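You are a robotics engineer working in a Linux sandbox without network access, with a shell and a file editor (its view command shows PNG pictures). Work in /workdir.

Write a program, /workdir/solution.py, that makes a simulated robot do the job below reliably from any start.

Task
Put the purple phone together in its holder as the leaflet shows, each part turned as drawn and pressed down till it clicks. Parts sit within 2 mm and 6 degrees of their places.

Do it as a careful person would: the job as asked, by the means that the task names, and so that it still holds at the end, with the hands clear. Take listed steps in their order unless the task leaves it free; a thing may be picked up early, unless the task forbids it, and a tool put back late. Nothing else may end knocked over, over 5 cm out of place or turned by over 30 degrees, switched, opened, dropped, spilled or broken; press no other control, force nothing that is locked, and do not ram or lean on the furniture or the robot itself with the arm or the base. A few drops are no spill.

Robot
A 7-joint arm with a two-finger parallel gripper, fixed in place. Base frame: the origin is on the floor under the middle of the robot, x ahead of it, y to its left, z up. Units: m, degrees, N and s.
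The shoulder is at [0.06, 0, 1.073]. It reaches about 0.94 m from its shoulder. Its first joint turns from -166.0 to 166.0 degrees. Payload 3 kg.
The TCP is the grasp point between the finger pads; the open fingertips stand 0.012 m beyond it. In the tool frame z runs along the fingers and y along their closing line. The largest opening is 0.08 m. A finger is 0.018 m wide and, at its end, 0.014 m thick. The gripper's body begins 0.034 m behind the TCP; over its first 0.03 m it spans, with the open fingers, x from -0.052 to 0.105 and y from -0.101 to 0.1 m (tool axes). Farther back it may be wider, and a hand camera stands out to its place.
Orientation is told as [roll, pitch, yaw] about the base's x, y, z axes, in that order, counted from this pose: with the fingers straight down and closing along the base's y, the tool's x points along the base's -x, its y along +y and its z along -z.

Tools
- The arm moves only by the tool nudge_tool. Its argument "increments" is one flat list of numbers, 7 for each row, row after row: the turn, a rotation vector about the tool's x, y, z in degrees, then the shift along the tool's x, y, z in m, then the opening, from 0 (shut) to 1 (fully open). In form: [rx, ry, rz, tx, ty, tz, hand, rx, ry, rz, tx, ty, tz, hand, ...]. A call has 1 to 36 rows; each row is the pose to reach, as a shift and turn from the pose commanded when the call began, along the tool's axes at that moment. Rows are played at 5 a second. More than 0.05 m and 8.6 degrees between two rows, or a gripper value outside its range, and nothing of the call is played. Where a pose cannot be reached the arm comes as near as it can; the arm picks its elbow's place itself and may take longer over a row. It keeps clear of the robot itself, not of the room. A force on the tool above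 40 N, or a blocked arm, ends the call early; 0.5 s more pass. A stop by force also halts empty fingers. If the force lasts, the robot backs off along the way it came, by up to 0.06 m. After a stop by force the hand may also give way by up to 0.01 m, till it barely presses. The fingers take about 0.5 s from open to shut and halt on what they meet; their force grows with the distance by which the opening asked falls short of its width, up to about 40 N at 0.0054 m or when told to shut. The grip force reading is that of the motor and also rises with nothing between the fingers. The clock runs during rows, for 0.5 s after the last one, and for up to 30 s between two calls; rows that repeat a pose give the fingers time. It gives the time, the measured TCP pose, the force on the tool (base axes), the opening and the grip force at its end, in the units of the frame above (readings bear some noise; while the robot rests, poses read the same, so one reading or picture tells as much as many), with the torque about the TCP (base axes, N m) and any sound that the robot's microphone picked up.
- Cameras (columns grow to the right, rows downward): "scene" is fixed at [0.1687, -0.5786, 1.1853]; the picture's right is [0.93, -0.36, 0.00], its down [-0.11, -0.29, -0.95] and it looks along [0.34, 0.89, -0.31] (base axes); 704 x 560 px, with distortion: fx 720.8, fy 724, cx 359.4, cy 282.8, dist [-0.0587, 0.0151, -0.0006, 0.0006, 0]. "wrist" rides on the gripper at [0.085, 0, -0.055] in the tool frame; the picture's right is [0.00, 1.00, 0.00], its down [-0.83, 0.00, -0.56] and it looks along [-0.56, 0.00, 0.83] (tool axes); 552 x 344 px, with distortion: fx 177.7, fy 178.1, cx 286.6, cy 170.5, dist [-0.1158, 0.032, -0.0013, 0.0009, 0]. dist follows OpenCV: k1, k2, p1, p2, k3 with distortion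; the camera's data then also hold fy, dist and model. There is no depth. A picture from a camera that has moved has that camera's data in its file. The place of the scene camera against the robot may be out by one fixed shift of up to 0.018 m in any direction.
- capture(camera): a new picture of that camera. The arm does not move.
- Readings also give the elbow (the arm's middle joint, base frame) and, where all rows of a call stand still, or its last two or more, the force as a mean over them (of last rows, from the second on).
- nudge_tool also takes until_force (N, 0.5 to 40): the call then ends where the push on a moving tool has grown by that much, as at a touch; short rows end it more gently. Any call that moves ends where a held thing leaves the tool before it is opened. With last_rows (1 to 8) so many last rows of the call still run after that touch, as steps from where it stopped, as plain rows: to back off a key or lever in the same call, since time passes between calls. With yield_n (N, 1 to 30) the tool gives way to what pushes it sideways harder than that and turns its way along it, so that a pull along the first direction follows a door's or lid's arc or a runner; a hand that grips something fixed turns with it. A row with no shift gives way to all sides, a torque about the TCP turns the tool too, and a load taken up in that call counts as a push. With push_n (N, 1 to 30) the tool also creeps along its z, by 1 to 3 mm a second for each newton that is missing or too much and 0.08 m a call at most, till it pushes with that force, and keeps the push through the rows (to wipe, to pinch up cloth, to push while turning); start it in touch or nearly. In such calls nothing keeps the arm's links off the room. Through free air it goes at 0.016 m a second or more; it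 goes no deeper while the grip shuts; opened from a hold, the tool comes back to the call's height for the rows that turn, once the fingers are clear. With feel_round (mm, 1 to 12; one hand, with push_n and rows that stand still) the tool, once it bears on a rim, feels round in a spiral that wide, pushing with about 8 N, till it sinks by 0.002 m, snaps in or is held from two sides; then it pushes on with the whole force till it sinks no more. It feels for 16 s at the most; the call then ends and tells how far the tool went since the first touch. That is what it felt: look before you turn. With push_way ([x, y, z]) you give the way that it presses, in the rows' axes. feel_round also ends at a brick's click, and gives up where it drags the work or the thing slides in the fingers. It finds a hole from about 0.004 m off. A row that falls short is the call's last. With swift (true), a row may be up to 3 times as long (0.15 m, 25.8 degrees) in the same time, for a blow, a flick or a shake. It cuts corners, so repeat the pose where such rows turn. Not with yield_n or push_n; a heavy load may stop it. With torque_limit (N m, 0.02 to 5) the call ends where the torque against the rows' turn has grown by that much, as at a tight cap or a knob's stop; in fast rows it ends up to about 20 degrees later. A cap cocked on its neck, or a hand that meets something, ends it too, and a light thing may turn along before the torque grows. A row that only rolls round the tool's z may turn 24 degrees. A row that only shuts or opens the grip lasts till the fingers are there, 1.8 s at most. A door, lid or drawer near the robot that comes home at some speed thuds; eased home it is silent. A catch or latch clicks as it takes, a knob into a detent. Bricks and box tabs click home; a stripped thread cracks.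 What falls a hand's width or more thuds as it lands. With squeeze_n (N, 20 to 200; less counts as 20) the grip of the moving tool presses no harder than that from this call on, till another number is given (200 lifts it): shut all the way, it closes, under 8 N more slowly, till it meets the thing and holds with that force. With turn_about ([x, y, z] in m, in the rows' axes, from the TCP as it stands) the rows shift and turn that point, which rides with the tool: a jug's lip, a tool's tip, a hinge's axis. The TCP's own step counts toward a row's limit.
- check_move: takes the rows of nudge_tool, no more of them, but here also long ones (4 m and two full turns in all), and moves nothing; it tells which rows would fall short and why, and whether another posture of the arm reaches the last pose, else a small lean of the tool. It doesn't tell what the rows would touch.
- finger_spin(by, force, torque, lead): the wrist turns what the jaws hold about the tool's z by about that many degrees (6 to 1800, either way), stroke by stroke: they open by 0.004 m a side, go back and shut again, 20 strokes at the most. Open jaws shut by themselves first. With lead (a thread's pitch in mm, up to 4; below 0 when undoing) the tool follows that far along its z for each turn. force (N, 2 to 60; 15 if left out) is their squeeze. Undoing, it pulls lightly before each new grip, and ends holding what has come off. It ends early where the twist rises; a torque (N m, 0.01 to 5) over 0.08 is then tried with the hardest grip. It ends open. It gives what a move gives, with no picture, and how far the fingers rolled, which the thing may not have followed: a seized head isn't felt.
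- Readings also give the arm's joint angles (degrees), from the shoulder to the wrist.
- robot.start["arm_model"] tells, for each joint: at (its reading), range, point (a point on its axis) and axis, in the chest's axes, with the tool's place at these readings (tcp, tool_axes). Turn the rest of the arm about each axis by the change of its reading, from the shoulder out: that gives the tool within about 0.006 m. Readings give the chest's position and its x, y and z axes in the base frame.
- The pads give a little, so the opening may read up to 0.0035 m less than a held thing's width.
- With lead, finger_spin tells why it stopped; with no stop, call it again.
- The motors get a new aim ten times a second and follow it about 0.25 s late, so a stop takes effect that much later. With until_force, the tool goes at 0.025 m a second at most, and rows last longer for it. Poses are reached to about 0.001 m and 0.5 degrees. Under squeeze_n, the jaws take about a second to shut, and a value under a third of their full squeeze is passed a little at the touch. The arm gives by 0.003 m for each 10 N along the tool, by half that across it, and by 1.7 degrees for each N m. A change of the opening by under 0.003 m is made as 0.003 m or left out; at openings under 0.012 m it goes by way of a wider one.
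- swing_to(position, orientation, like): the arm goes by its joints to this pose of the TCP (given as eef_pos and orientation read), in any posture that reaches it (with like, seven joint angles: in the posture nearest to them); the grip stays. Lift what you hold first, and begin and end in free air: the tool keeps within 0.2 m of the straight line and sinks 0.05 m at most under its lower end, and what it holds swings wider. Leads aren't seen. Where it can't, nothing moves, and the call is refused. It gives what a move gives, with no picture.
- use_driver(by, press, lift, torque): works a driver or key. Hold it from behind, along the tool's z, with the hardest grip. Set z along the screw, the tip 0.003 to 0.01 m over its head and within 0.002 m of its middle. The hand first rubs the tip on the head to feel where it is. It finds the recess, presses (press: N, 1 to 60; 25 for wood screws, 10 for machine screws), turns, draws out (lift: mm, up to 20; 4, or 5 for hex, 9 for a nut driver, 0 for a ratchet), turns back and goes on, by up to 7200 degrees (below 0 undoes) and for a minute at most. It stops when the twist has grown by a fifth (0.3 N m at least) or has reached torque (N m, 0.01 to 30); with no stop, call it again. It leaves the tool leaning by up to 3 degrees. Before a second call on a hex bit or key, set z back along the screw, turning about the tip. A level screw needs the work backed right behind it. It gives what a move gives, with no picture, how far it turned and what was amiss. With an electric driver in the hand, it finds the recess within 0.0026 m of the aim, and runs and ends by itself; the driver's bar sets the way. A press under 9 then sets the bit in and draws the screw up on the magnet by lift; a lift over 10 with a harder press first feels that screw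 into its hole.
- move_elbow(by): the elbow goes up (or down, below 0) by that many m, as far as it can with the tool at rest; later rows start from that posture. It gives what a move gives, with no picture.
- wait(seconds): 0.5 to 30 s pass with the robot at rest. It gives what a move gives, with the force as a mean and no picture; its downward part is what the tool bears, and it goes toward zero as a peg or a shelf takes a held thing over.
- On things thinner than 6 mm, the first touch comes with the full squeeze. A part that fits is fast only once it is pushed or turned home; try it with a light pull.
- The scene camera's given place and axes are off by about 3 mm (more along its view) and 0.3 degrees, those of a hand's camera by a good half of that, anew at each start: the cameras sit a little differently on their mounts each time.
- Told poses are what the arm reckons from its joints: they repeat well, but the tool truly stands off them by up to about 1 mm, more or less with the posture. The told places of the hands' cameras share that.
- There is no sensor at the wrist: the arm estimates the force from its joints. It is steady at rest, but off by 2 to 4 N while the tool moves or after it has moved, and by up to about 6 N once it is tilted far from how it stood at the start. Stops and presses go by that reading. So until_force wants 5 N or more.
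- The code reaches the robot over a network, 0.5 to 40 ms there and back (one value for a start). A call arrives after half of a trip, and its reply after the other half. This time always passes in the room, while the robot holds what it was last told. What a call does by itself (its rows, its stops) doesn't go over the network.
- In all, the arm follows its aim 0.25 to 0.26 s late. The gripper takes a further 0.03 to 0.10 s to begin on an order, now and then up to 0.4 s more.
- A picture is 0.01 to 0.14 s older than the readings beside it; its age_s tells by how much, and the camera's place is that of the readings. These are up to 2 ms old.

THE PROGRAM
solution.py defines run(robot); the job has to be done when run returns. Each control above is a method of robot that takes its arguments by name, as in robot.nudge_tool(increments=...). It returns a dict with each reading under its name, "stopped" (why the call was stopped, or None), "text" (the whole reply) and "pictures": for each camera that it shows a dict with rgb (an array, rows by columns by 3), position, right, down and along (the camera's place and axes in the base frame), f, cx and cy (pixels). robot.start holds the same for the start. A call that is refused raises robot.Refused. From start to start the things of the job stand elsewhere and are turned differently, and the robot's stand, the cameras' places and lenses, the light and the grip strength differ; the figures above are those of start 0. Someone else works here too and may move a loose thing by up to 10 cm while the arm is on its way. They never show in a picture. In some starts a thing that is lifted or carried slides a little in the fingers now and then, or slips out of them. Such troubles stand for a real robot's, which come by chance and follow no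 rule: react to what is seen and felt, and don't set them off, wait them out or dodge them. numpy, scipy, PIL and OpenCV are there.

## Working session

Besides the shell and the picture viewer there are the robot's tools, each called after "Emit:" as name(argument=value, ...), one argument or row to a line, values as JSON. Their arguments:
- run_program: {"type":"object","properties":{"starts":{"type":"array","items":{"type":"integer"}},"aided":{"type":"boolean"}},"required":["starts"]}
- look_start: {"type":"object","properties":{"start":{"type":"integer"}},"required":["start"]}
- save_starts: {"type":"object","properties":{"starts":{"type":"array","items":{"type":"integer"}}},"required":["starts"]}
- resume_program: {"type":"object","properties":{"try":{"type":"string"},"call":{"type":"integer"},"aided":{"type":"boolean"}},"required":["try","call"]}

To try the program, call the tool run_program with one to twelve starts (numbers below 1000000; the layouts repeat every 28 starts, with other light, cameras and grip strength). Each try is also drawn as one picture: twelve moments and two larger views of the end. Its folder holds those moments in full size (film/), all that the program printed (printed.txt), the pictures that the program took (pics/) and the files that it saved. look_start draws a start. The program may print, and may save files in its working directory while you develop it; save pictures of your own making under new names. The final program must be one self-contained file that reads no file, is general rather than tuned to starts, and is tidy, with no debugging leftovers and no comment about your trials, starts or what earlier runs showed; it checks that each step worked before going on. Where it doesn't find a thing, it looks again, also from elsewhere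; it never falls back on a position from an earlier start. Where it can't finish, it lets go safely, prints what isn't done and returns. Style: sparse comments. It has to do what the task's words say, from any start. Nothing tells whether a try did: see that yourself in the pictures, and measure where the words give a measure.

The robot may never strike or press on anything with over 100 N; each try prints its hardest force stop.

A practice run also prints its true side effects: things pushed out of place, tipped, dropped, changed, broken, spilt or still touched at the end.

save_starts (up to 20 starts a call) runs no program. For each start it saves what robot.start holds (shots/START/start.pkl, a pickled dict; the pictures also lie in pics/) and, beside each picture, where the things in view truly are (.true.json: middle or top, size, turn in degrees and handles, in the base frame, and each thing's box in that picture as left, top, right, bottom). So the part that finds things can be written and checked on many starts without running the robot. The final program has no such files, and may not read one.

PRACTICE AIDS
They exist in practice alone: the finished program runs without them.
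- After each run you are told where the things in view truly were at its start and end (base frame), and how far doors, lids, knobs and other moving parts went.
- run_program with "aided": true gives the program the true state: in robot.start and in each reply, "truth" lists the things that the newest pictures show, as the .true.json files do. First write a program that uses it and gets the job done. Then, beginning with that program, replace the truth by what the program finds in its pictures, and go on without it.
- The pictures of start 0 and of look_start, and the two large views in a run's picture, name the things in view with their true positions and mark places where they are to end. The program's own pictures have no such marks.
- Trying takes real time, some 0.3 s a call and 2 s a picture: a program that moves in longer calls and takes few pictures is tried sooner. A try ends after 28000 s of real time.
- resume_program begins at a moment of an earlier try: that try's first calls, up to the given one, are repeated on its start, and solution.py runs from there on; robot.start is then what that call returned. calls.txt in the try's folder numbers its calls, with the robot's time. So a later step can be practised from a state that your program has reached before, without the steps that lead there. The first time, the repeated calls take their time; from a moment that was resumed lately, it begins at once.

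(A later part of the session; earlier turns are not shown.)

View /workdir/tmp/sheet.png

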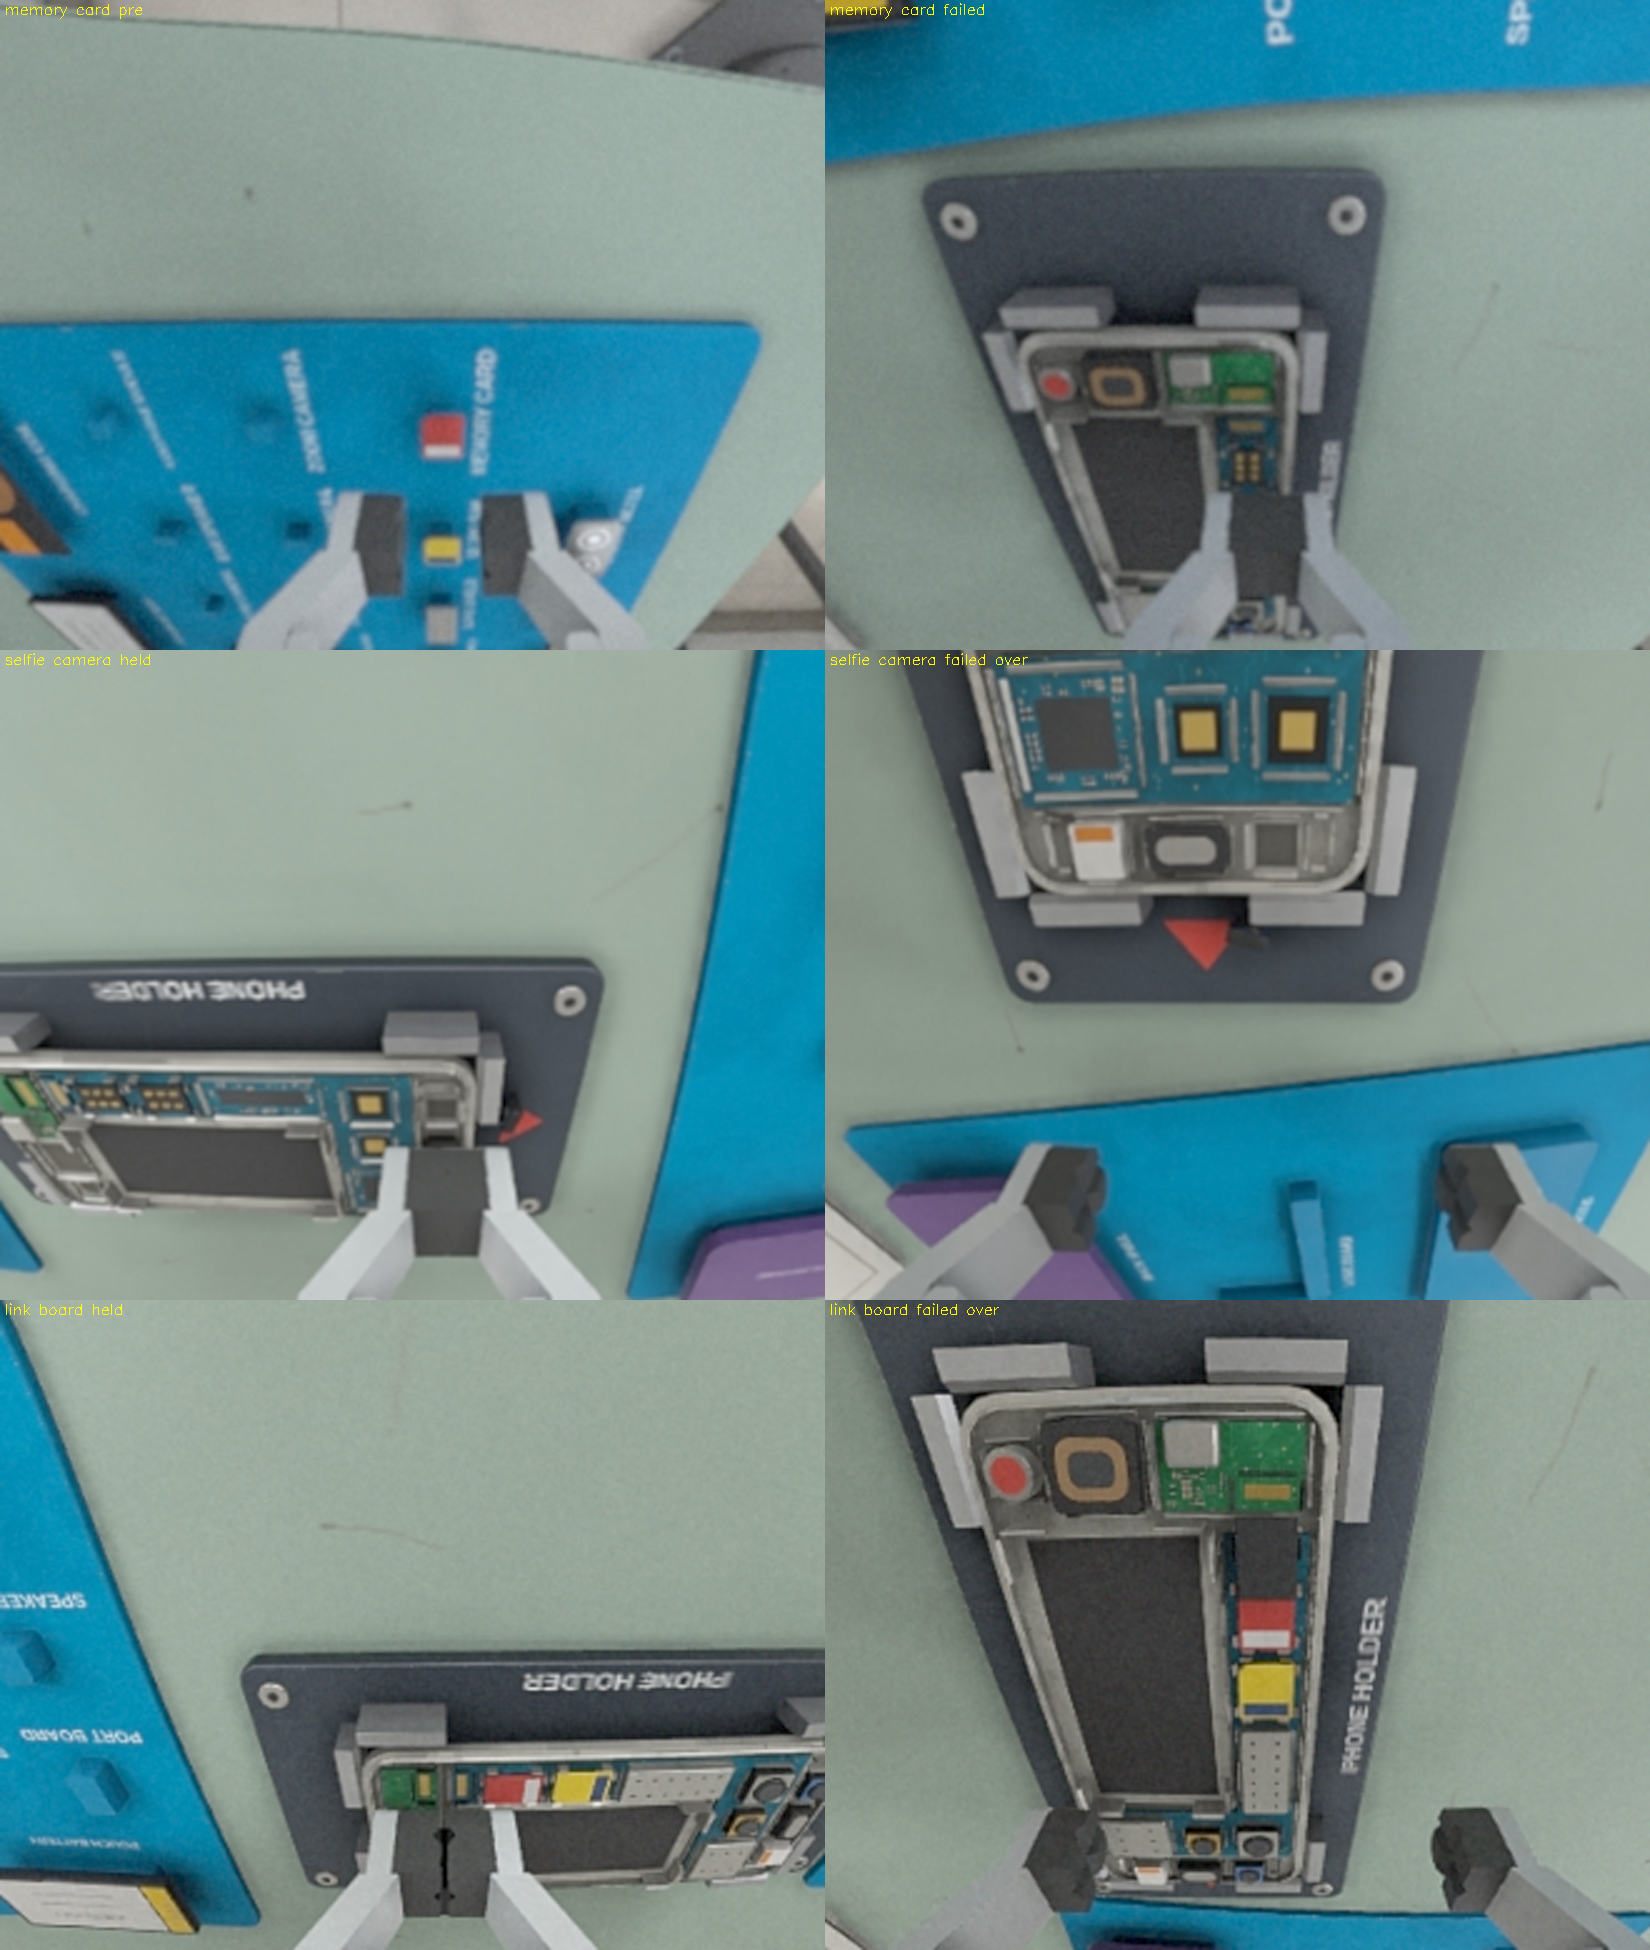

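```bash
cd /workdir && ls && cat build.sh && wc -l src/* && cat src/p1_geometry.py src/p3_parts.py
```

```text
__pycache__
arm0.py
arm1.py
arm2.py
ba.pkl
ba.py
build.sh
dev.py
engine.py
ex1.py
ex10.py
ex2.py
ex3.py
ex4.py
ex5.py
ex6.py
ex7.py
ex8.py
ex9.py
geom.py
lib0.py
models0.py
mos.py
ortho2.py
pics
refine.py
refine2.py
runs
seats.py
shots
show.py
solution.py
src
start0
summ.py
sweep.py
t1.py
t2.py
t3.py
t4.py
tmp
vis.py
x1.py
x2.py
#!/bin/bash
cd /workdir
if [ "$1" = final ]; then cat src/p[0-9]*.py | grep -v '#D$' | sed -E 's/, tag=("[^"]*"|part\.name \+ "[^"]*")//; s/\(self, tag=""\)/(self)/' > solution.py
else cat src/p[0-9]*.py src/dev_tail.py $2 > solution.py; fi
python3 -m py_compile solution.py
   33 src/dev_tail.py
   49 src/p1_geometry.py
   85 src/p2_shapes.py
   65 src/p3_parts.py
  217 src/p4_vision.py
  116 src/p5_arm.py
  191 src/p6_job.py
  756 total
"""Puts the purple phone together in its holder. Lengths are in mm, angles in degrees, poses are 4x4 matrices."""
from dataclasses import dataclass

import cv2
import numpy as np
from scipy.spatial.transform import Rotation


# ---------------------------------------------------------------- geometry

def twist(values):
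    pose = np.eye(4)
    pose[:3, :3] = Rotation.from_rotvec(values[3:6], degrees=True).as_matrix()
    pose[:3, 3] = values[:3]
    return pose


def untwist(pose):
    return np.r_[pose[:3, 3], Rotation.from_matrix(pose[:3, :3]).as_rotvec(degrees=True)]


def frame(x=0.0, y=0.0, z=0.0, yaw=0.0):
    return twist([x, y, z, 0, 0, yaw])


def at_height(pose, z):
    return frame(z=z - pose[2, 3]) @ pose


def inv(pose):
    return np.linalg.inv(pose)


def apply(pose, points):
    return np.asarray(points, float) @ pose[:3, :3].T + pose[:3, 3]


def yaw_of(pose):
    return np.degrees(np.arctan2(-pose[0, 1], pose[1, 1]))


def wrap(angle, period=360.0):
    return (angle + period / 2) % period - period / 2


def apart(a, b):
    return np.hypot(*(a[:2, 3] - b[:2, 3]))


PALETTE = dict(
    silver=(94, 93, 84), yellow=(153, 121, 19), black=(28, 28, 27), pink=(122, 81, 63), grey=(46, 47, 41),
    green=(21, 65, 38), gold=(120, 95, 40), steel=(81, 82, 79), teal=(16, 46, 54), chip=(30, 31, 30),
    tin=(63, 71, 70), white=(149, 148, 140), orange=(143, 81, 21), blue=(40, 64, 92), lens=(29, 30, 29),
    glass=(36, 37, 38), red=(127, 39, 35), copper=(89, 60, 37), brass=(105, 84, 51), navy=(37, 37, 44),
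    purple=(52, 34, 68), lilac=(82, 68, 92), slate=(33, 37, 41), mat=(1, 85, 120), table=(105, 121, 105))


@dataclass(frozen=True)
class Part:
    """The phone's frame has its origin on the holder's pad and the holder's arrow at -x; a part's lies on its foot."""

    name: str
    mat: str
    rest: tuple     # x, y and turn of its labelled post on the mat
    seat: tuple     # x, y and z in the phone, once it is home
    grip: tuple     # x, y and z of the fingertips in the part's frame, and the hand's heading
    width: float    # between the fingers
    floor: float    # z in the phone above which the fingertips clear its neighbours
    press: tuple    # x, y and z in the phone of the spot to press, once it is home

    @property
    def shape(self):
        return SHAPES[self.name]


STEPS = [
    Part("chassis", "large", (0, -94, 0), (0, 0, 0), (0, 0, -1.5, 180), 66, -5, (9, 8.85, 2.4)),
    Part("port board", "small", (-81, 46, 0), (57.5, -14.8, 2.3), (2.5, 0, -1, 180), 25.5, 4.6, (60, -14.7, 6.6)),
    Part("logic board", "large", (0, 0, 0), (-4, 0, 2.4), (2, -21, -0.8, 180), 16, 4.6, (-8, -21, 5.3)),
    Part("headphone module", "small", (81, 46, 0), (-61.5, 15.75, 2.4), (0, 0, 1.6, 90), 10, 5.9, (-61.5, 17, 6.5)),
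    Part("ear speaker", "small", (27, 46, 0), (-61.5, 0, 2.4), (0, 0, 1.6, 90), 8, 5.9, (-61.5, 0, 6.5)),
    Part("selfie camera", "small", (-27, 46, 0), (-61.5, -16, 2.4), (0, 0, 0.8, 90), 9, 5.9, (-61.5, -18, 6.7)),
    Part("coin motor", "small", (-27, -4, 0), (57.5, 23.6, 2.3), (2.5, 0, 1.4, 180), 9, 5.3, (60, 24, 6.3)),
    Part("speaker block", "small", (-81, -4, 0), (57.9, 8.3, 2.4), (2, 0, 2.6, 180), 16, 7.2, (60, 8.3, 7.6)),
    Part("square shield", "small", (-81, -56, 0), (-43, 17, 4.5), (0, 0, -0.2, 180), 19, 5.9, (-43, 18, 6.6)),
    Part("zoom camera", "small", (81, -4, 0), (-43, -3, 4.5), (0, 0, 0.8, 180), 10, 7.2, (-43, -3, 8.6)),
    Part("wide camera", "small", (27, -4, 0), (-43, -19, 4.5), (0, -3, 0.8, 90), 12, 7.2, (-43, -21, 8.4)),
    Part("memory card", "small", (81, -56, 0), (30, -21, 5.3), (-3.5, 0, -1.6, 180), 11, 6.9, (30, -27, 6.4)),
    Part("micro sim", "small", (27, -56, 0), (11.5, -21, 5.3), (0, 0, -1.6, 180), 12, 6.9, (11.5, -21, 6.4)),
    Part("long shield", "small", (-27, -56, 0), (-15, -21, 4), (6, 0, -0.2, 180), 12, 5.9, (-15, -27, 6.5)),
    Part("link board", "small", (-81, -108, 0), (48.5, -21, 3.9), (0, -3, -0.2, 90), 15, 7, (52, -24, 6.2)),
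    Part("pouch battery", "small", (-54, 108, 0), (9, 8.85, 2.5), (0, 0, 1.6, 180), 37.6, 7.1, (9, 8.85, 6.8)),
    Part("antenna cover", "small", (-27, -108, -90), (-61.5, 0, 2.4), (0, 0, 3.2, 180), 50, 4.6, (-61.5, 0, 8)),
    Part("charging coil", "small", (54, 108, 0), (9, 8.85, 7), (0, 0, -1.5, 180), 37.6, 7.4, (9, 8.85, 7.9)),
    Part("back shell", "large", (0, 96, 0), (0, 0, 4.3), (0, 0, 0.5, 180), 66, -5, (0, 0, 9.5)),
    Part("camera bezel", "small", (27, -108, 90), (-43, -11, 9.5), (0, 0, -0.2, 90), 17, 10.5, (-43, -11, 11.6)),
]
MATS = {"small": slab(222, 288, 7, -8, "mat", foot=-11), "large": slab(178, 288, 7, -8, "mat", foot=-11)}
POST_TOP = -2.8
BENCH_GUESS = 754.0


def shifted(shape, x, y, turn=0, z=0):
    """A shape moved by x, y, z after a turn by a multiple of 90 degrees."""
    pose, across = frame(x, y, 0, turn), round(turn / 90) % 2
    return [(*apply(pose, [cx, cy, 0])[:2], *((b, a) if across else (a, b)), radius, foot + z, top + z, colour)
            for cx, cy, a, b, radius, foot, top, colour in shape]


def laid_mat(name, parts):
    return [MATS[name]] + [layer for part in parts if part.mat == name for layer in shifted(part.shape, *part.rest)]


KIT = [*shifted([MATS["small"]], 235, -35), *shifted([MATS["large"]], -228, -35), *HOLDER]
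```

```bash
cd /workdir && cat src/p4_vision.py src/p5_arm.py
```

```text
# ---------------------------------------------------------------- seeing

FINGER = [(12, 9, 15), (-8, 10, 20), (-20, 11, 31), (-34, 11, 33)]  # z, half width, thickness


class View:
    """One picture with its lens and its camera's pose; `clear` is 0 where the hand hides the room."""

    known_rays = {}

    def __init__(self, picture, mount=np.eye(4)):
        self.rgb = picture["rgb"].astype(np.float32)
        self.size = np.array(self.rgb.shape[1::-1])
        u, _, vt = np.linalg.svd(np.array([picture[k] for k in ("right", "down", "along")], float).T)
        self.pose = frame(*np.array(picture["position"]) * 1000)
        self.pose[:3, :3] = u @ vt
        self.pose = self.pose @ mount
        self.focal = np.array([picture["f"], picture.get("fy", picture["f"])], float)
        self.centre = np.array([picture["cx"], picture["cy"]], float)
        self.dist = np.array(picture.get("dist", np.zeros(5)), float)
        self.clear = np.ones(self.rgb.shape[:2], np.float32)

    def hide_hand(self, tool, opening):
        seen = inv(self.pose) @ tool
        for side in (-1, 1):
            corners = [(i * half, side * (opening / 2 + j * thickness), z)
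                       for z, half, thickness in FINGER for i in (-1, 1) for j in (0, 1)]
            cv2.fillConvexPoly(self.clear, cv2.convexHull(np.int32(np.round(self.pixels(apply(seen, corners))))), 0)
        self.clear[int(self.pixels(apply(seen, [0, 0, -27]))[1]):] = 0

    @property
    def rays(self):
        key = (*self.focal, *self.centre, *self.dist)
        if key not in self.known_rays:
            grid = np.stack(np.meshgrid(*map(np.arange, self.size)), -1).astype(float)
            lens = np.array([[self.focal[0], 0, self.centre[0]], [0, self.focal[1], self.centre[1]], [0, 0, 1]])
            flat = cv2.undistortPointsIter(grid.reshape(-1, 1, 2), lens, self.dist, None, None, (3, 60, 1e-7))
            self.known_rays[key] = np.float32(np.dstack([flat.reshape(grid.shape), np.ones(grid.shape[:2])]))
        return self.known_rays[key]

    def pixels(self, points):
        """Pixels of points given in the camera's frame."""
        depth = np.maximum(points[..., 2], 1.0)
        x, y = (np.clip(points[..., i] / depth, -3, 3) for i in (0, 1))
        k1, k2, p1, p2, k3 = self.dist
        r2 = x * x + y * y
        gain = 1 + r2 * (k1 + r2 * (k2 + r2 * k3))
        bent = [x * gain + 2 * p1 * x * y + p2 * (r2 + 2 * x * x), y * gain + p1 * (r2 + 2 * y * y) + 2 * p2 * x * y]
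        return np.stack(bent, -1) * self.focal + self.centre

    def boxes(self, seen, shape, margin):
        """Pixel bounds of each layer of a shape whose pose in the camera's frame is `seen`."""
        corners = [[(x + i * a / 2, y + j * b / 2, z) for i in (-1, 0, 1) for j in (-1, 0, 1) for z in (foot, top)]
                   for x, y, a, b, _, foot, top, _ in shape]
        uv = self.pixels(apply(seen, corners))
        return np.clip(np.c_[uv.min(1) - margin, uv.max(1) + margin + 1], 0, np.tile(self.size, 2)).astype(int)

    def from_above(self, plane, ticks):
        """The picture laid out on a grid in the plane z = 0 of a pose, and where the camera sees that plane."""
        uv = np.float32(self.pixels(apply(inv(self.pose) @ plane, flat_grid(ticks))))
        return cv2.remap(self.rgb, uv, None, cv2.INTER_LINEAR), cv2.remap(self.clear, uv, None, cv2.INTER_LINEAR) > 0.99


def flat_grid(ticks):
    return np.dstack([*np.meshgrid(ticks, ticks), np.zeros((len(ticks), len(ticks)))])


def blur(image, sigma):
    return cv2.GaussianBlur(image, (0, 0), sigma).reshape(image.shape)


def outline_distance(px, py, layer):
    x, y, length, width, radius = map(float, layer[:5])
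    qx, qy = np.abs(px - x) - (length / 2 - radius), np.abs(py - y) - (width / 2 - radius)
    return np.hypot(np.maximum(qx, 0), np.maximum(qy, 0)) + np.minimum(np.maximum(qx, qy), 0) - radius


def radius_of(shape):
    return max(np.hypot(abs(x) + length / 2, abs(y) + width / 2) for x, y, length, width, *_ in shape)


def likeness(photo, seen, plan, counts):
    """Correlation of the plan with the photo at each shift, over the pixels that are seen and that count."""
    def sums(image, kernel):
        return cv2.matchTemplate(image, kernel, cv2.TM_CCORR)

    photo, plan = (photo - 70) * seen[..., None], (plan - 70) * counts[..., None]
    area = np.maximum(sums(seen, counts), 1)
    photo_sum = np.dstack([sums(channel, counts) for channel in cv2.split(photo)])
    plan_sum = np.dstack([sums(seen, channel) for channel in cv2.split(plan)])
    shared = sums(photo, plan) - (photo_sum * plan_sum).sum(2) / area
    photo_spread = sums((photo ** 2).sum(2), counts) - (photo_sum ** 2).sum(2) / area
    plan_spread = sums(seen, (plan ** 2).sum(2)) - (plan_sum ** 2).sum(2) / area
    scores = shared / np.sqrt((np.abs(photo_spread) + 20 * area) * (np.abs(plan_spread) + 20 * area))
    return scores * np.minimum(area / (0.7 * counts.sum()), 1)


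def search(view, shape, around, within, turns, ground, step, avoid=()):
    """The level pose within `within` of `around` at which the shape's plan best fits the view, and its score."""
    margin = 3 * step + 1
    half = int((radius_of(shape) + margin) / step) + 1
    span = int(within / step) + 1
    grid = flat_grid(np.arange(-half, half + 1) * step)
    plan, nearest = np.float32(grid * 0 + PALETTE[ground]), np.inf
    for layer in shape:
        distance = outline_distance(grid[..., 0], grid[..., 1], layer)
        plan += np.float32(np.clip(0.5 - distance / step, 0, 1))[..., None] * (np.float32(PALETTE[layer[7]]) - plan)
        nearest = np.minimum(nearest, distance)
    plan, counts = blur(plan, 1.0), np.float32(nearest < margin)
    photo, seen = view.from_above(around @ frame(z=shape[0][6]), np.arange(-half - span, half + span + 1) * step)
    places = apply(around, flat_grid(np.arange(-span, span + 1) * step))
    allowed = np.linalg.norm(places - around[:3, 3], axis=2) <= within
    for other in avoid:
        allowed &= np.linalg.norm(places[..., :2] - other[:2, 3], axis=2) > 8
    best = around, 0.0
    for turn in turns:
        spin = cv2.getRotationMatrix2D((half, half), -float(turn), 1)
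        turned, mask = (cv2.warpAffine(image, spin, counts.shape) for image in (plan, counts))
        scores = likeness(photo, np.float32(seen), turned, np.float32(mask > 0.99)) * allowed
        row, column = np.unravel_index(scores.argmax(), scores.shape)
        if scores[row, column] > best[1]:
            best = around @ frame((column - span) * step, (row - span) * step, 0, turn), float(scores[row, column])
    return best


def coverage(distance):
    return np.clip(0.5 - distance / (np.hypot(*np.gradient(distance)) + 1e-6), 0, 1)


class Match:
    """Compares a shape with one view by their edges; the colours of its faces are taken from the view."""

    def __init__(self, view, shape, seen, scale):
        self.view, self.shape, self.scale = view, shape, scale
        boxes = view.boxes(seen, shape, 8 + 3 * scale)
        self.low, self.high = boxes[:, :2].min(0), boxes[:, 2:].max(0)
        self.area = np.s_[self.low[1]:self.high[1], self.low[0]:self.high[0]]
        self.clear = view.clear[self.area][..., None]
        self.usable = (self.high - self.low).min() > 8 and self.clear.sum() > 50
        if self.usable:
            self.weights = [np.maximum(blur(self.clear, sigma), 1e-3) for sigma in (scale, 2.5 + scale)]
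            self.data = self.edges(view.rgb[self.area])
            self.names = sorted({layer[7] for layer in shape} | {layer[7] + " side" for layer in shape
                                                                 if layer[6] > layer[5]})

    def edges(self, image):
        image = image * self.clear
        return (blur(image, self.scale) / self.weights[0] - blur(image, 2.5 + self.scale) / self.weights[1]) * self.clear

    def draw(self, seen, colours):
        back = np.float32(inv(seen))
        eye, rays = back[:3, 3], self.view.rays[self.area] @ back[:3, :3].T
        slant = rays[..., :2] / np.maximum(-rays[..., 2:], 0.02)
        image = np.zeros((*rays.shape[:2], colours.shape[1]), np.float32)
        boxes = np.clip(self.view.boxes(seen, self.shape, 2), np.tile(self.low, 2), np.tile(self.high, 2))
        for layer, (u0, v0, u1, v1) in zip(self.shape, boxes - np.tile(self.low, 2)):
            if u1 - u0 < 2 or v1 - v0 < 2:
                continue
            at, (foot, top, name) = np.s_[v0:v1, u0:u1], layer[5:]
            cuts = [outline_distance(*(eye[i] + slant[at][..., i] * (eye[2] - z) for i in (0, 1)), layer)
                    for z in np.linspace(top, foot, 1 + min(int(np.ceil(top - foot)), 5), dtype=np.float32)]
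            for face, distance in [(name + " side", np.min(cuts, 0))] * (top > foot) + [(name, cuts[0])]:
                image[at] += coverage(distance)[..., None] * (colours[self.names.index(face)] - image[at])
        return self.edges(blur(image, 0.9))

    def explain(self, values):
        """Face colours that come nearest to the given weighted pixel values."""
        basis = self.basis * self.trust
        return np.linalg.solve(basis.T @ basis + 0.02 * np.eye(len(self.names)), basis.T @ values)

    def compare(self, seen):
        basis = self.draw(seen, np.eye(len(self.names), dtype=np.float32))
        self.band = np.abs(basis).max(2) > 0.01
        self.basis, data = basis[self.band], self.data[self.band]
        self.trust = np.ones((len(data), 1), np.float32)
        for _ in range(2):
            self.colours = np.float32(self.explain(data * self.trust))
            self.drawn = self.basis @ self.colours
            miss = np.linalg.norm(data - self.drawn, axis=1, keepdims=True)
            self.noise = max(np.median(miss), 1.0) if len(miss) else 1.0
            self.trust = (1 + (miss / (2.5 * self.noise)) ** 2) ** -0.5
        self.score = float(((data ** 2).sum() - (miss ** 2).sum()) / ((data ** 2).sum() + 1e-6))
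        return ((data - self.drawn) * self.trust / self.noise).ravel()

    def change(self, seen):
        """How the drawing differs at a nearby pose, less what other colours would explain."""
        step = (self.draw(seen, self.colours)[self.band] - self.drawn) * self.trust
        return ((step - (self.basis * self.trust) @ self.explain(step)) / self.noise).ravel()


def fit(views, shape, seen_by, spread, scales=(2.0, 0.7)):
    """The parameters for which seen_by(view, parameters) lays the shape onto each view, and the worst view's score.

    `spread` tells how far each parameter is expected to lie from zero.
    """
    spread = np.asarray(spread, float)
    free, values, matches = np.flatnonzero(spread), np.zeros(len(spread)), []
    for scale in scales:
        matches = [match for view in views if (match := Match(view, shape, seen_by(view, values), scale)).usable]
        for _ in range(8 if matches else 0):
            residual = np.concatenate([match.compare(seen_by(match.view, values)) for match in matches])
            slopes = np.array([np.concatenate([match.change(seen_by(match.view, values + nudge)) for match in matches])
                               for nudge in 0.05 * np.eye(len(values))[free]]) / 0.05
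            prior = ((3 + 3 * scale) / spread[free]) ** 2
            step = np.linalg.solve(slopes @ slopes.T + np.diag(prior), slopes @ residual - prior * values[free])
            largest = np.abs(step).max()
            values[free] += step * (0.5 + scale) / max(largest, 0.5 + scale)
            if largest < 0.05 * scale:
                break
    return values, min((match.score for match in matches), default=0.0)


def refine(views, shape, pose, spread, scales=(2.0, 0.7)):
    values, score = fit(views, shape, lambda view, p: inv(view.pose) @ pose @ twist(p), spread, scales)
    return pose @ twist(values), score


# ---------------------------------------------------------------- the arm

SHOULDER = np.array([60.0, 0.0, 1073.0])
REACH = 695.0
TIP = frame(z=12)
CAMERA_OFFSET = 85.0


def hand_at(x, y, z, heading, pitch=0.0):
    """The tool's pose with the fingertips at x, y, z; the camera trails the heading."""
    return frame(x, y, z, heading) @ twist([0, 0, 0, 0, 180 + pitch, 0]) @ inv(TIP)


def camera_over(x, y, z, heading):
    return frame(x, y, z, heading) @ hand_at(CAMERA_OFFSET, 0, 0, 0)


def lowest_tip(tool):
    return apply(tool @ TIP, [(-9, 0, 0), (9, 0, 0)])[:, 2].min()


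def stretch(tool):
    """How far the arm's wrist is from its shoulder."""
    out = apply(tool, [0, 0, -207]) - SHOULDER
    across = out - (out @ tool[:3, 2]) * tool[:3, 2]
    return np.linalg.norm(out - 88 * across / np.linalg.norm(across))


def outward(tool):
    direction = tool[:2, 3] - SHOULDER[:2]
    return direction / np.linalg.norm(direction)


def azimuth(tool):
    return np.degrees(np.arctan2(*outward(tool)[::-1]))


def within_reach(tool):
    while stretch(tool) > REACH:
        tool = frame(*-5 * outward(tool)) @ tool
    return tool


def wound_yaw(tool):
    """The tool's yaw, counted so that no turn between two such values passes the last joint's stop."""
    return azimuth(tool) + 45 - wrap(azimuth(tool) - yaw_of(tool) + 45)


def path(start, end, pace):
    turn = wound_yaw(end) - wound_yaw(start)
    lean = untwist(frame(yaw=-turn) @ end @ inv(start))[3:]
    shift = end[:3, 3] - start[:3, 3]
    count = int(max(np.linalg.norm(shift) / pace, (abs(turn) + np.linalg.norm(lean)) / 8)) + 1
    poses = []
    for share in np.arange(1, count + 1) / count:
        pose = frame(yaw=turn * share) @ twist([0, 0, 0, *lean * share]) @ start
        pose[:3, 3] = start[:3, 3] + shift * share
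        poses.append(pose)
    return poses


class Arm:
    """Moves to absolute poses by keeping track of the pose last commanded."""

    def __init__(self, robot):
        self.robot, self.dice = robot, np.random.default_rng(0)
        self.read(robot.start)
        self.aim, self.gap = self.pose, min(self.width, 80.0)

    def read(self, reply):
        self.pose = frame(*np.array(reply["eef_pos"]) * 1000)
        self.pose[:3, :3] = Rotation.from_euler("xyz", reply["orientation"], degrees=True).as_matrix() * [-1, 1, -1]
        self.width = reply["gripper_width"] * 1000
        self.force = np.array(reply.get("mean force", reply["force"]))
        self.clicked = "snap" in str(reply.get("heard")) or "click" in str(reply.get("heard"))
        self.stopped = reply.get("stopped")
        self.reply = reply  #D
        if self.stopped or reply.get("heard") or "reach" in reply["text"]: log("   >>", self.stopped, reply.get("heard"), [l for l in reply["text"].split("\n") if "reach" in l], reply["joint angles"])  #D

    def play(self, poses, touching=False, **options):
        rows = [untwist(inv(self.aim) @ pose) for pose in poses]
        increments = [float(value) for row in rows for value in (*row[3:], *row[:3] / 1000, self.gap / 80)]
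        self.read(self.robot.nudge_tool(increments=increments, **options))
        lag = untwist(inv(poses[-1]) @ self.pose)
        if self.stopped:
            self.aim = self.pose
        else:
            self.aim = poses[-1] @ twist(lag * (0 if touching else 0.3 if np.abs(lag).max() < 1.5 else 1))
        return not self.stopped

    def move(self, target, pace=35.0, rest=1, **options):
        while len(poses := path(self.aim, target, pace)) + rest > 36:
            if not self.play(poses[:30], **options):
                return False
        return self.play(poses + [target] * rest, **options)

    def settle(self, target, tolerance, radius=0.0):
        """The joints come to rest in coarse steps, so the aim is varied a little till the fingertips land well."""
        aim = target
        for attempt in range(12):
            if not self.move(aim, pace=10, rest=2):
                return False
            error = untwist(self.pose @ TIP @ inv(target @ TIP))
            error[:3] = (self.pose @ TIP - target @ TIP)[:3, 3]
            miss = np.linalg.norm([*error[:2], 0.3 * error[2], 0.6 * radius * np.radians(error[5])])
            if miss < tolerance * (1 + 0.08 * attempt):
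                break
            aim = target @ TIP @ twist(self.dice.normal(0, [0.05, 0.05, 0.15, 0.12, 0.12, 0.06])) @ inv(TIP)
        log("   settle", attempt + 1, untwist(inv(target) @ self.pose), self.force)  #D
        return True

    def set_fingers(self, gap):
        self.gap = float(np.clip(gap, 0, 80))
        return self.play([self.aim], touching=True, squeeze_n=20)
```

```bash
cd /workdir && cat src/p6_job.py src/dev_tail.py
```

```text
# ---------------------------------------------------------------- the job

CRUISE = 20.0
CALIBRATION_VIEWS = [(-60, -25, 45), (-40, -32, 90), (40, -32, 90), (60, -25, 135), (85, 0, 180), (-10, 0, 180),
                     (60, 30, 225)]
PHONE_VIEWS = [(75, 0, 180), (0, 0, 180), (0, -40, 90)]
FIRMEST_PRESS = 34.0


class Trouble(Exception):
    pass


class Job:
    def __init__(self, robot):
        self.robot, self.arm = robot, Arm(robot)
        self.mount = np.eye(4)
        self.phone = frame(450, 200, BENCH_GUESS)
        self.mats = {}
        self.left = list(STEPS)

    def look(self, tag=""):
        picture = self.robot.capture(camera="wrist")["pictures"]["wrist"]
        keep(self, tag, picture)  #D
        view = View(picture, self.mount)
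        view.hide_hand(self.arm.pose, self.arm.width)
        return view

    def raised(self, tool, height=CRUISE):
        return frame(z=max(0.0, self.phone[2, 3] + height - lowest_tip(tool))) @ tool

    def rise(self):
        above = self.raised(self.arm.aim)
        return above[2, 3] < self.arm.aim[2, 3] + 2 or self.arm.move(above, pace=10, rest=0)

    def travel(self, tool, gap=None):
        """Goes to a pose, or to above it if it lies below the cruising height."""
        if not self.rise():
            return False
        if gap is not None:
            self.arm.gap = min(gap, 80)
        return self.arm.move(self.raised(tool))

    def look_from(self, tool, gap=80, tag=""):
        self.travel(within_reach(self.raised(tool)), gap)
        return self.look(tag)

    def find_holder(self):
        scene = View(self.robot.start["pictures"]["scene"])
        self.phone, score = search(scene, KIT, self.phone, 600, np.arange(-135, 45, 7.5), "table", 8)
        log("scene", xyz(self.phone), score)  #D
        view = self.look_from(self.phone @ camera_over(0, -170, 260, 90), tag="survey")
        self.phone, score = search(view, HOLDER, self.phone, 100, np.arange(-21, 22, 3), "table", 2.5)
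        log("survey", xyz(self.phone), score)  #D
        self.phone, score = refine([view], HOLDER, self.phone, [5, 5, 0, 0, 0, 3])
        log("survey", xyz(self.phone), score)  #D

    def find_mats(self):
        view = self.look_from(self.phone @ camera_over(0, -170, 260, 90), tag="survey")
        for name, side in (("small", 240), ("large", -230)):
            shape = laid_mat(name, self.left)
            pose, score = search(view, shape, self.phone @ frame(side, -30, POST_TOP), 150, np.arange(-20, 21, 2), "table", 3)
            log(name, xyz(pose), score)  #D
            self.mats[name], score = refine([view], [MATS[name]], pose, [5, 5, 0, 0, 0, 3])
            log(name, xyz(self.mats[name]), score)  #D

    def touch_pad(self):
        spot = self.phone @ hand_at(0, 0, 0, 90)
        self.travel(spot, gap=0)
        self.arm.move(self.raised(spot, 6), pace=5, rest=2)
        slack = self.arm.force[2]
        while self.arm.force[2] - slack < 3:
            if lowest_tip(self.arm.aim) < self.phone[2, 3] - 15:
                raise Trouble("the holder's pad was not felt")
            self.arm.play([frame(z=-1.5) @ self.arm.aim] * 3, touching=True)
            log("  touch", lowest_tip(self.arm.pose), self.arm.force)  #D
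        self.phone = at_height(self.phone, lowest_tip(self.arm.pose))

    def calibrate(self):
        """Finds the holder and the camera's true place on the hand from views all round the holder."""
        views = [self.look_from(self.phone @ camera_over(x, y, 38, heading), tag="calib") for x, y, heading in CALIBRATION_VIEWS]
        values, score = fit(views, HOLDER, lambda view, p: inv(view.pose @ twist(p[6:])) @ self.phone @ twist(p[:6]),
                            [5, 5, 0, 0, 0, 2, 3, 3, 3, 0.3, 0.3, 0.3], scales=(5.0, 2.5, 0.7))
        self.phone, self.mount = self.phone @ twist(values[:6]), self.mount @ twist(values[6:])
        log("calibrated", xyz(self.phone), values, score)  #D

    def measure_phone(self, shape):
        views = [self.look_from(self.phone @ camera_over(x, y, CRUISE, heading), tag="phone") for x, y, heading in PHONE_VIEWS]
        pose, score = refine(views, shape, self.phone, [2, 2, 1, 0, 0, 1])
        log("phone", xyz(inv(self.phone) @ pose), score)  #D
        return at_height(pose, self.phone[2, 3])

    def grip_for(self, part, pose):
        """The hand's pose in the part's frame: upright if the arm reaches it, else leaning as little as will do."""
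        x, y, z, heading = part.grip
        leeway = 33 if part.width > 60 else 0
        grips = [hand_at(x - leeway * pitch / 24, y, z, heading, pitch) for pitch in sorted(range(-24, 25, 3), key=abs)]
        return min(grips, key=lambda grip: max(stretch(pose @ grip), REACH))

    def overhead(self, spot, size):
        """A pose from which the camera looks down on all that lies within `size` of a spot."""
        tool = self.raised(spot @ camera_over(-15 - 0.4 * size, 0, 0.6 * size, 0))
        if stretch(tool) > REACH:
            tool = frame(*spot[:3, 3], azimuth(spot) + 160) @ hand_at(57, 0, 0.7 * size, 0, pitch=20)
        return tool

    def locate(self, part, guess):
        size = radius_of(part.shape)
        gap = part.width + 7
        views = [self.look_from(self.overhead(guess @ frame(yaw=part.grip[3]), size), gap, part.name + " over")]
        pose, score = search(views[0], part.shape, guess, 12, np.arange(-9, 10, 3), "mat", max(0.5, size / 60))
        log("  search", xyz(inv(guess) @ pose), score)  #D
        views.append(self.look_from(pose @ self.grip_for(part, pose), gap, part.name + " pre"))
        pose, score = refine(views, part.shape, pose, [2, 2, 1, 0, 0, 4])
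        log("  refine", xyz(inv(guess) @ pose), score, xyz(pose), truth(self, part))  #D
        return pose

    def pick(self, part, pose):
        """Grips the part and lifts it; returns its pose in the tool's frame."""
        arm = self.arm
        grip = self.grip_for(part, pose)
        self.travel(pose @ grip, part.width + 7)
        arm.settle(pose @ grip, 0.4)
        arm.set_fingers(0)
        held = inv(arm.pose) @ pose
        planned = inv(grip)
        log("  gripped", part.width, arm.width, arm.reply["grip_force"], untwist(inv(planned) @ held), "pitch", untwist(inv(hand_at(*part.grip)) @ grip)[4], stretch(arm.pose), arm.reply["joint angles"])  #D
        closing = (np.array(planned[:3, 3]) - held[:3, 3]) * [0, 1, 0]
        held = frame(*closing) @ held
        self.rise()
        return held

    def place(self, part, held):
        arm = self.arm
        tool = self.phone @ frame(*part.seat) @ frame(z=1.4) @ inv(held)
        tool = self.raised(tool, part.floor)
        self.travel(tool)
        view = self.look(part.name + " held")
        check_held(self, part, view, held)  #D
        arm.settle(tool, 0.22, radius_of(part.shape))
        log("  release", arm.width, xyz(inv(self.phone @ frame(*part.seat)) @ arm.pose @ held))  #D
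        arm.set_fingers(max(12.5, part.width + 4))
        self.rise()
        check_seat(self, part, "placed")  #D

    def press(self, part):
        arm = self.arm
        spot = self.phone @ hand_at(*part.press, part.grip[3])
        self.travel(spot, gap=0)
        arm.set_fingers(0)
        arm.move(frame(z=4) @ spot, pace=10, rest=3)
        slack, trace = arm.force[2], []
        for depth in np.arange(0, 22, 2.5):
            arm.play([frame(*-0.2 * depth * outward(spot), -depth) @ spot] * 3, touching=True)
            trace.append((round(lowest_tip(arm.pose) - self.phone[2, 3], 1), round(arm.force[2] - slack)))  #D
            if arm.clicked or arm.stopped or arm.force[2] - slack > FIRMEST_PRESS - 3:
                break
        clicked = arm.clicked
        log("  press", clicked, part.press[2], [(float(a), b) for a, b in trace], arm.force, untwist(inv(spot) @ arm.pose)[:2])  #D
        arm.move(self.raised(spot), pace=10, rest=0)
        return clicked

    def install(self, part):
        log(part.name)  #D
        pose = self.locate(part, self.mats[part.mat] @ frame(part.rest[0], part.rest[1], 0, part.rest[2]))
        held = self.pick(part, pose)
        self.place(part, held)
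        if not self.press(part) and part.name != "chassis":
            check_seat(self, part, "failed")  #D
            self.look_from(self.overhead(self.phone @ frame(*part.seat, 180), 10), tag=part.name + " failed over")  #D
            raise Trouble(part.name)
        self.left.remove(part)
        if part.name == "chassis":
            self.phone = self.measure_phone(CHASSIS_MARKS)
        if part.name == "logic board":  #D
            self.measure_phone(shifted(BOARD_MARKS, -4, 0, 0, 3))  #D

    def run(self):
        self.find_holder()
        self.touch_pad()
        self.calibrate()
        self.find_mats()
        for part in STEPS:
            self.install(part)
        self.travel(self.phone @ hand_at(0, -120, 200, 90), gap=80)


def run(robot):
    Job(robot).run()


import pickle, time
np.set_printoptions(precision=2, suppress=True, linewidth=200)
T0 = time.time(); PICS = []; TRUTH = {}
def log(*a): print(f"{time.time()-T0:4.0f}", *[round(float(x), 2) if isinstance(x, (float, np.floating)) else x for x in a], flush=True)
def xyz(T): return np.r_[T[:3, 3], yaw_of(T)]
def keep(job, tag, picture):
    with open("pics.pkl", "ab") as f: pickle.dump(dict(tag=tag, pic=picture, tool=job.arm.pose, width=job.arm.width, mount=job.mount, phone=job.phone, truth=TRUTH.get("now"), held=getattr(job, "held", None)), f)
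def truth(job, part):
    t = [t for t in TRUTH.get("now") or [] if t["name"].endswith(part.name)]
    return (np.array(t[0]["centre"]) * 1000, t[0]["yaw"], t[0]["tilt"]) if t else None
def check_held(job, part, view, held):
    pose = job.arm.pose @ held
    found, score = refine([view], part.shape, pose, [1.5, 1.5, 0.5, 0, 0, 0])
    t = truth(job, part)
    log("  held", job.arm.width, xyz(inv(pose) @ found), score, "truth", t and (apply(inv(pose), t[0]), t[1] - yaw_of(pose), t[2]))
def check_seat(job, part, tag):
    view = job.look(part.name + " " + tag); seat = job.phone @ frame(*part.seat) @ frame(z=1.2)
    found, score = refine([view], part.shape, seat, [1.5, 1.5, 0.1, 0, 0, 3])
    t = truth(job, part)
    log("  " + tag, xyz(inv(seat) @ found), score, "truth", t and (apply(inv(seat), t[0]), t[1] - yaw_of(seat), t[2]))
class Spy:
    def __init__(s, r): s.r = r; s.start = r.start; s.Refused = r.Refused
    def __getattr__(s, k):
        def call(**kw):
            o = getattr(s.r, k)(**kw)
            if k == "capture":
                t = o.get("truth"); TRUTH["now"] = t["things"] if isinstance(t, dict) and "things" in t else t
            return o
        return call
_run = run
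def run(robot): _run(Spy(robot))
```

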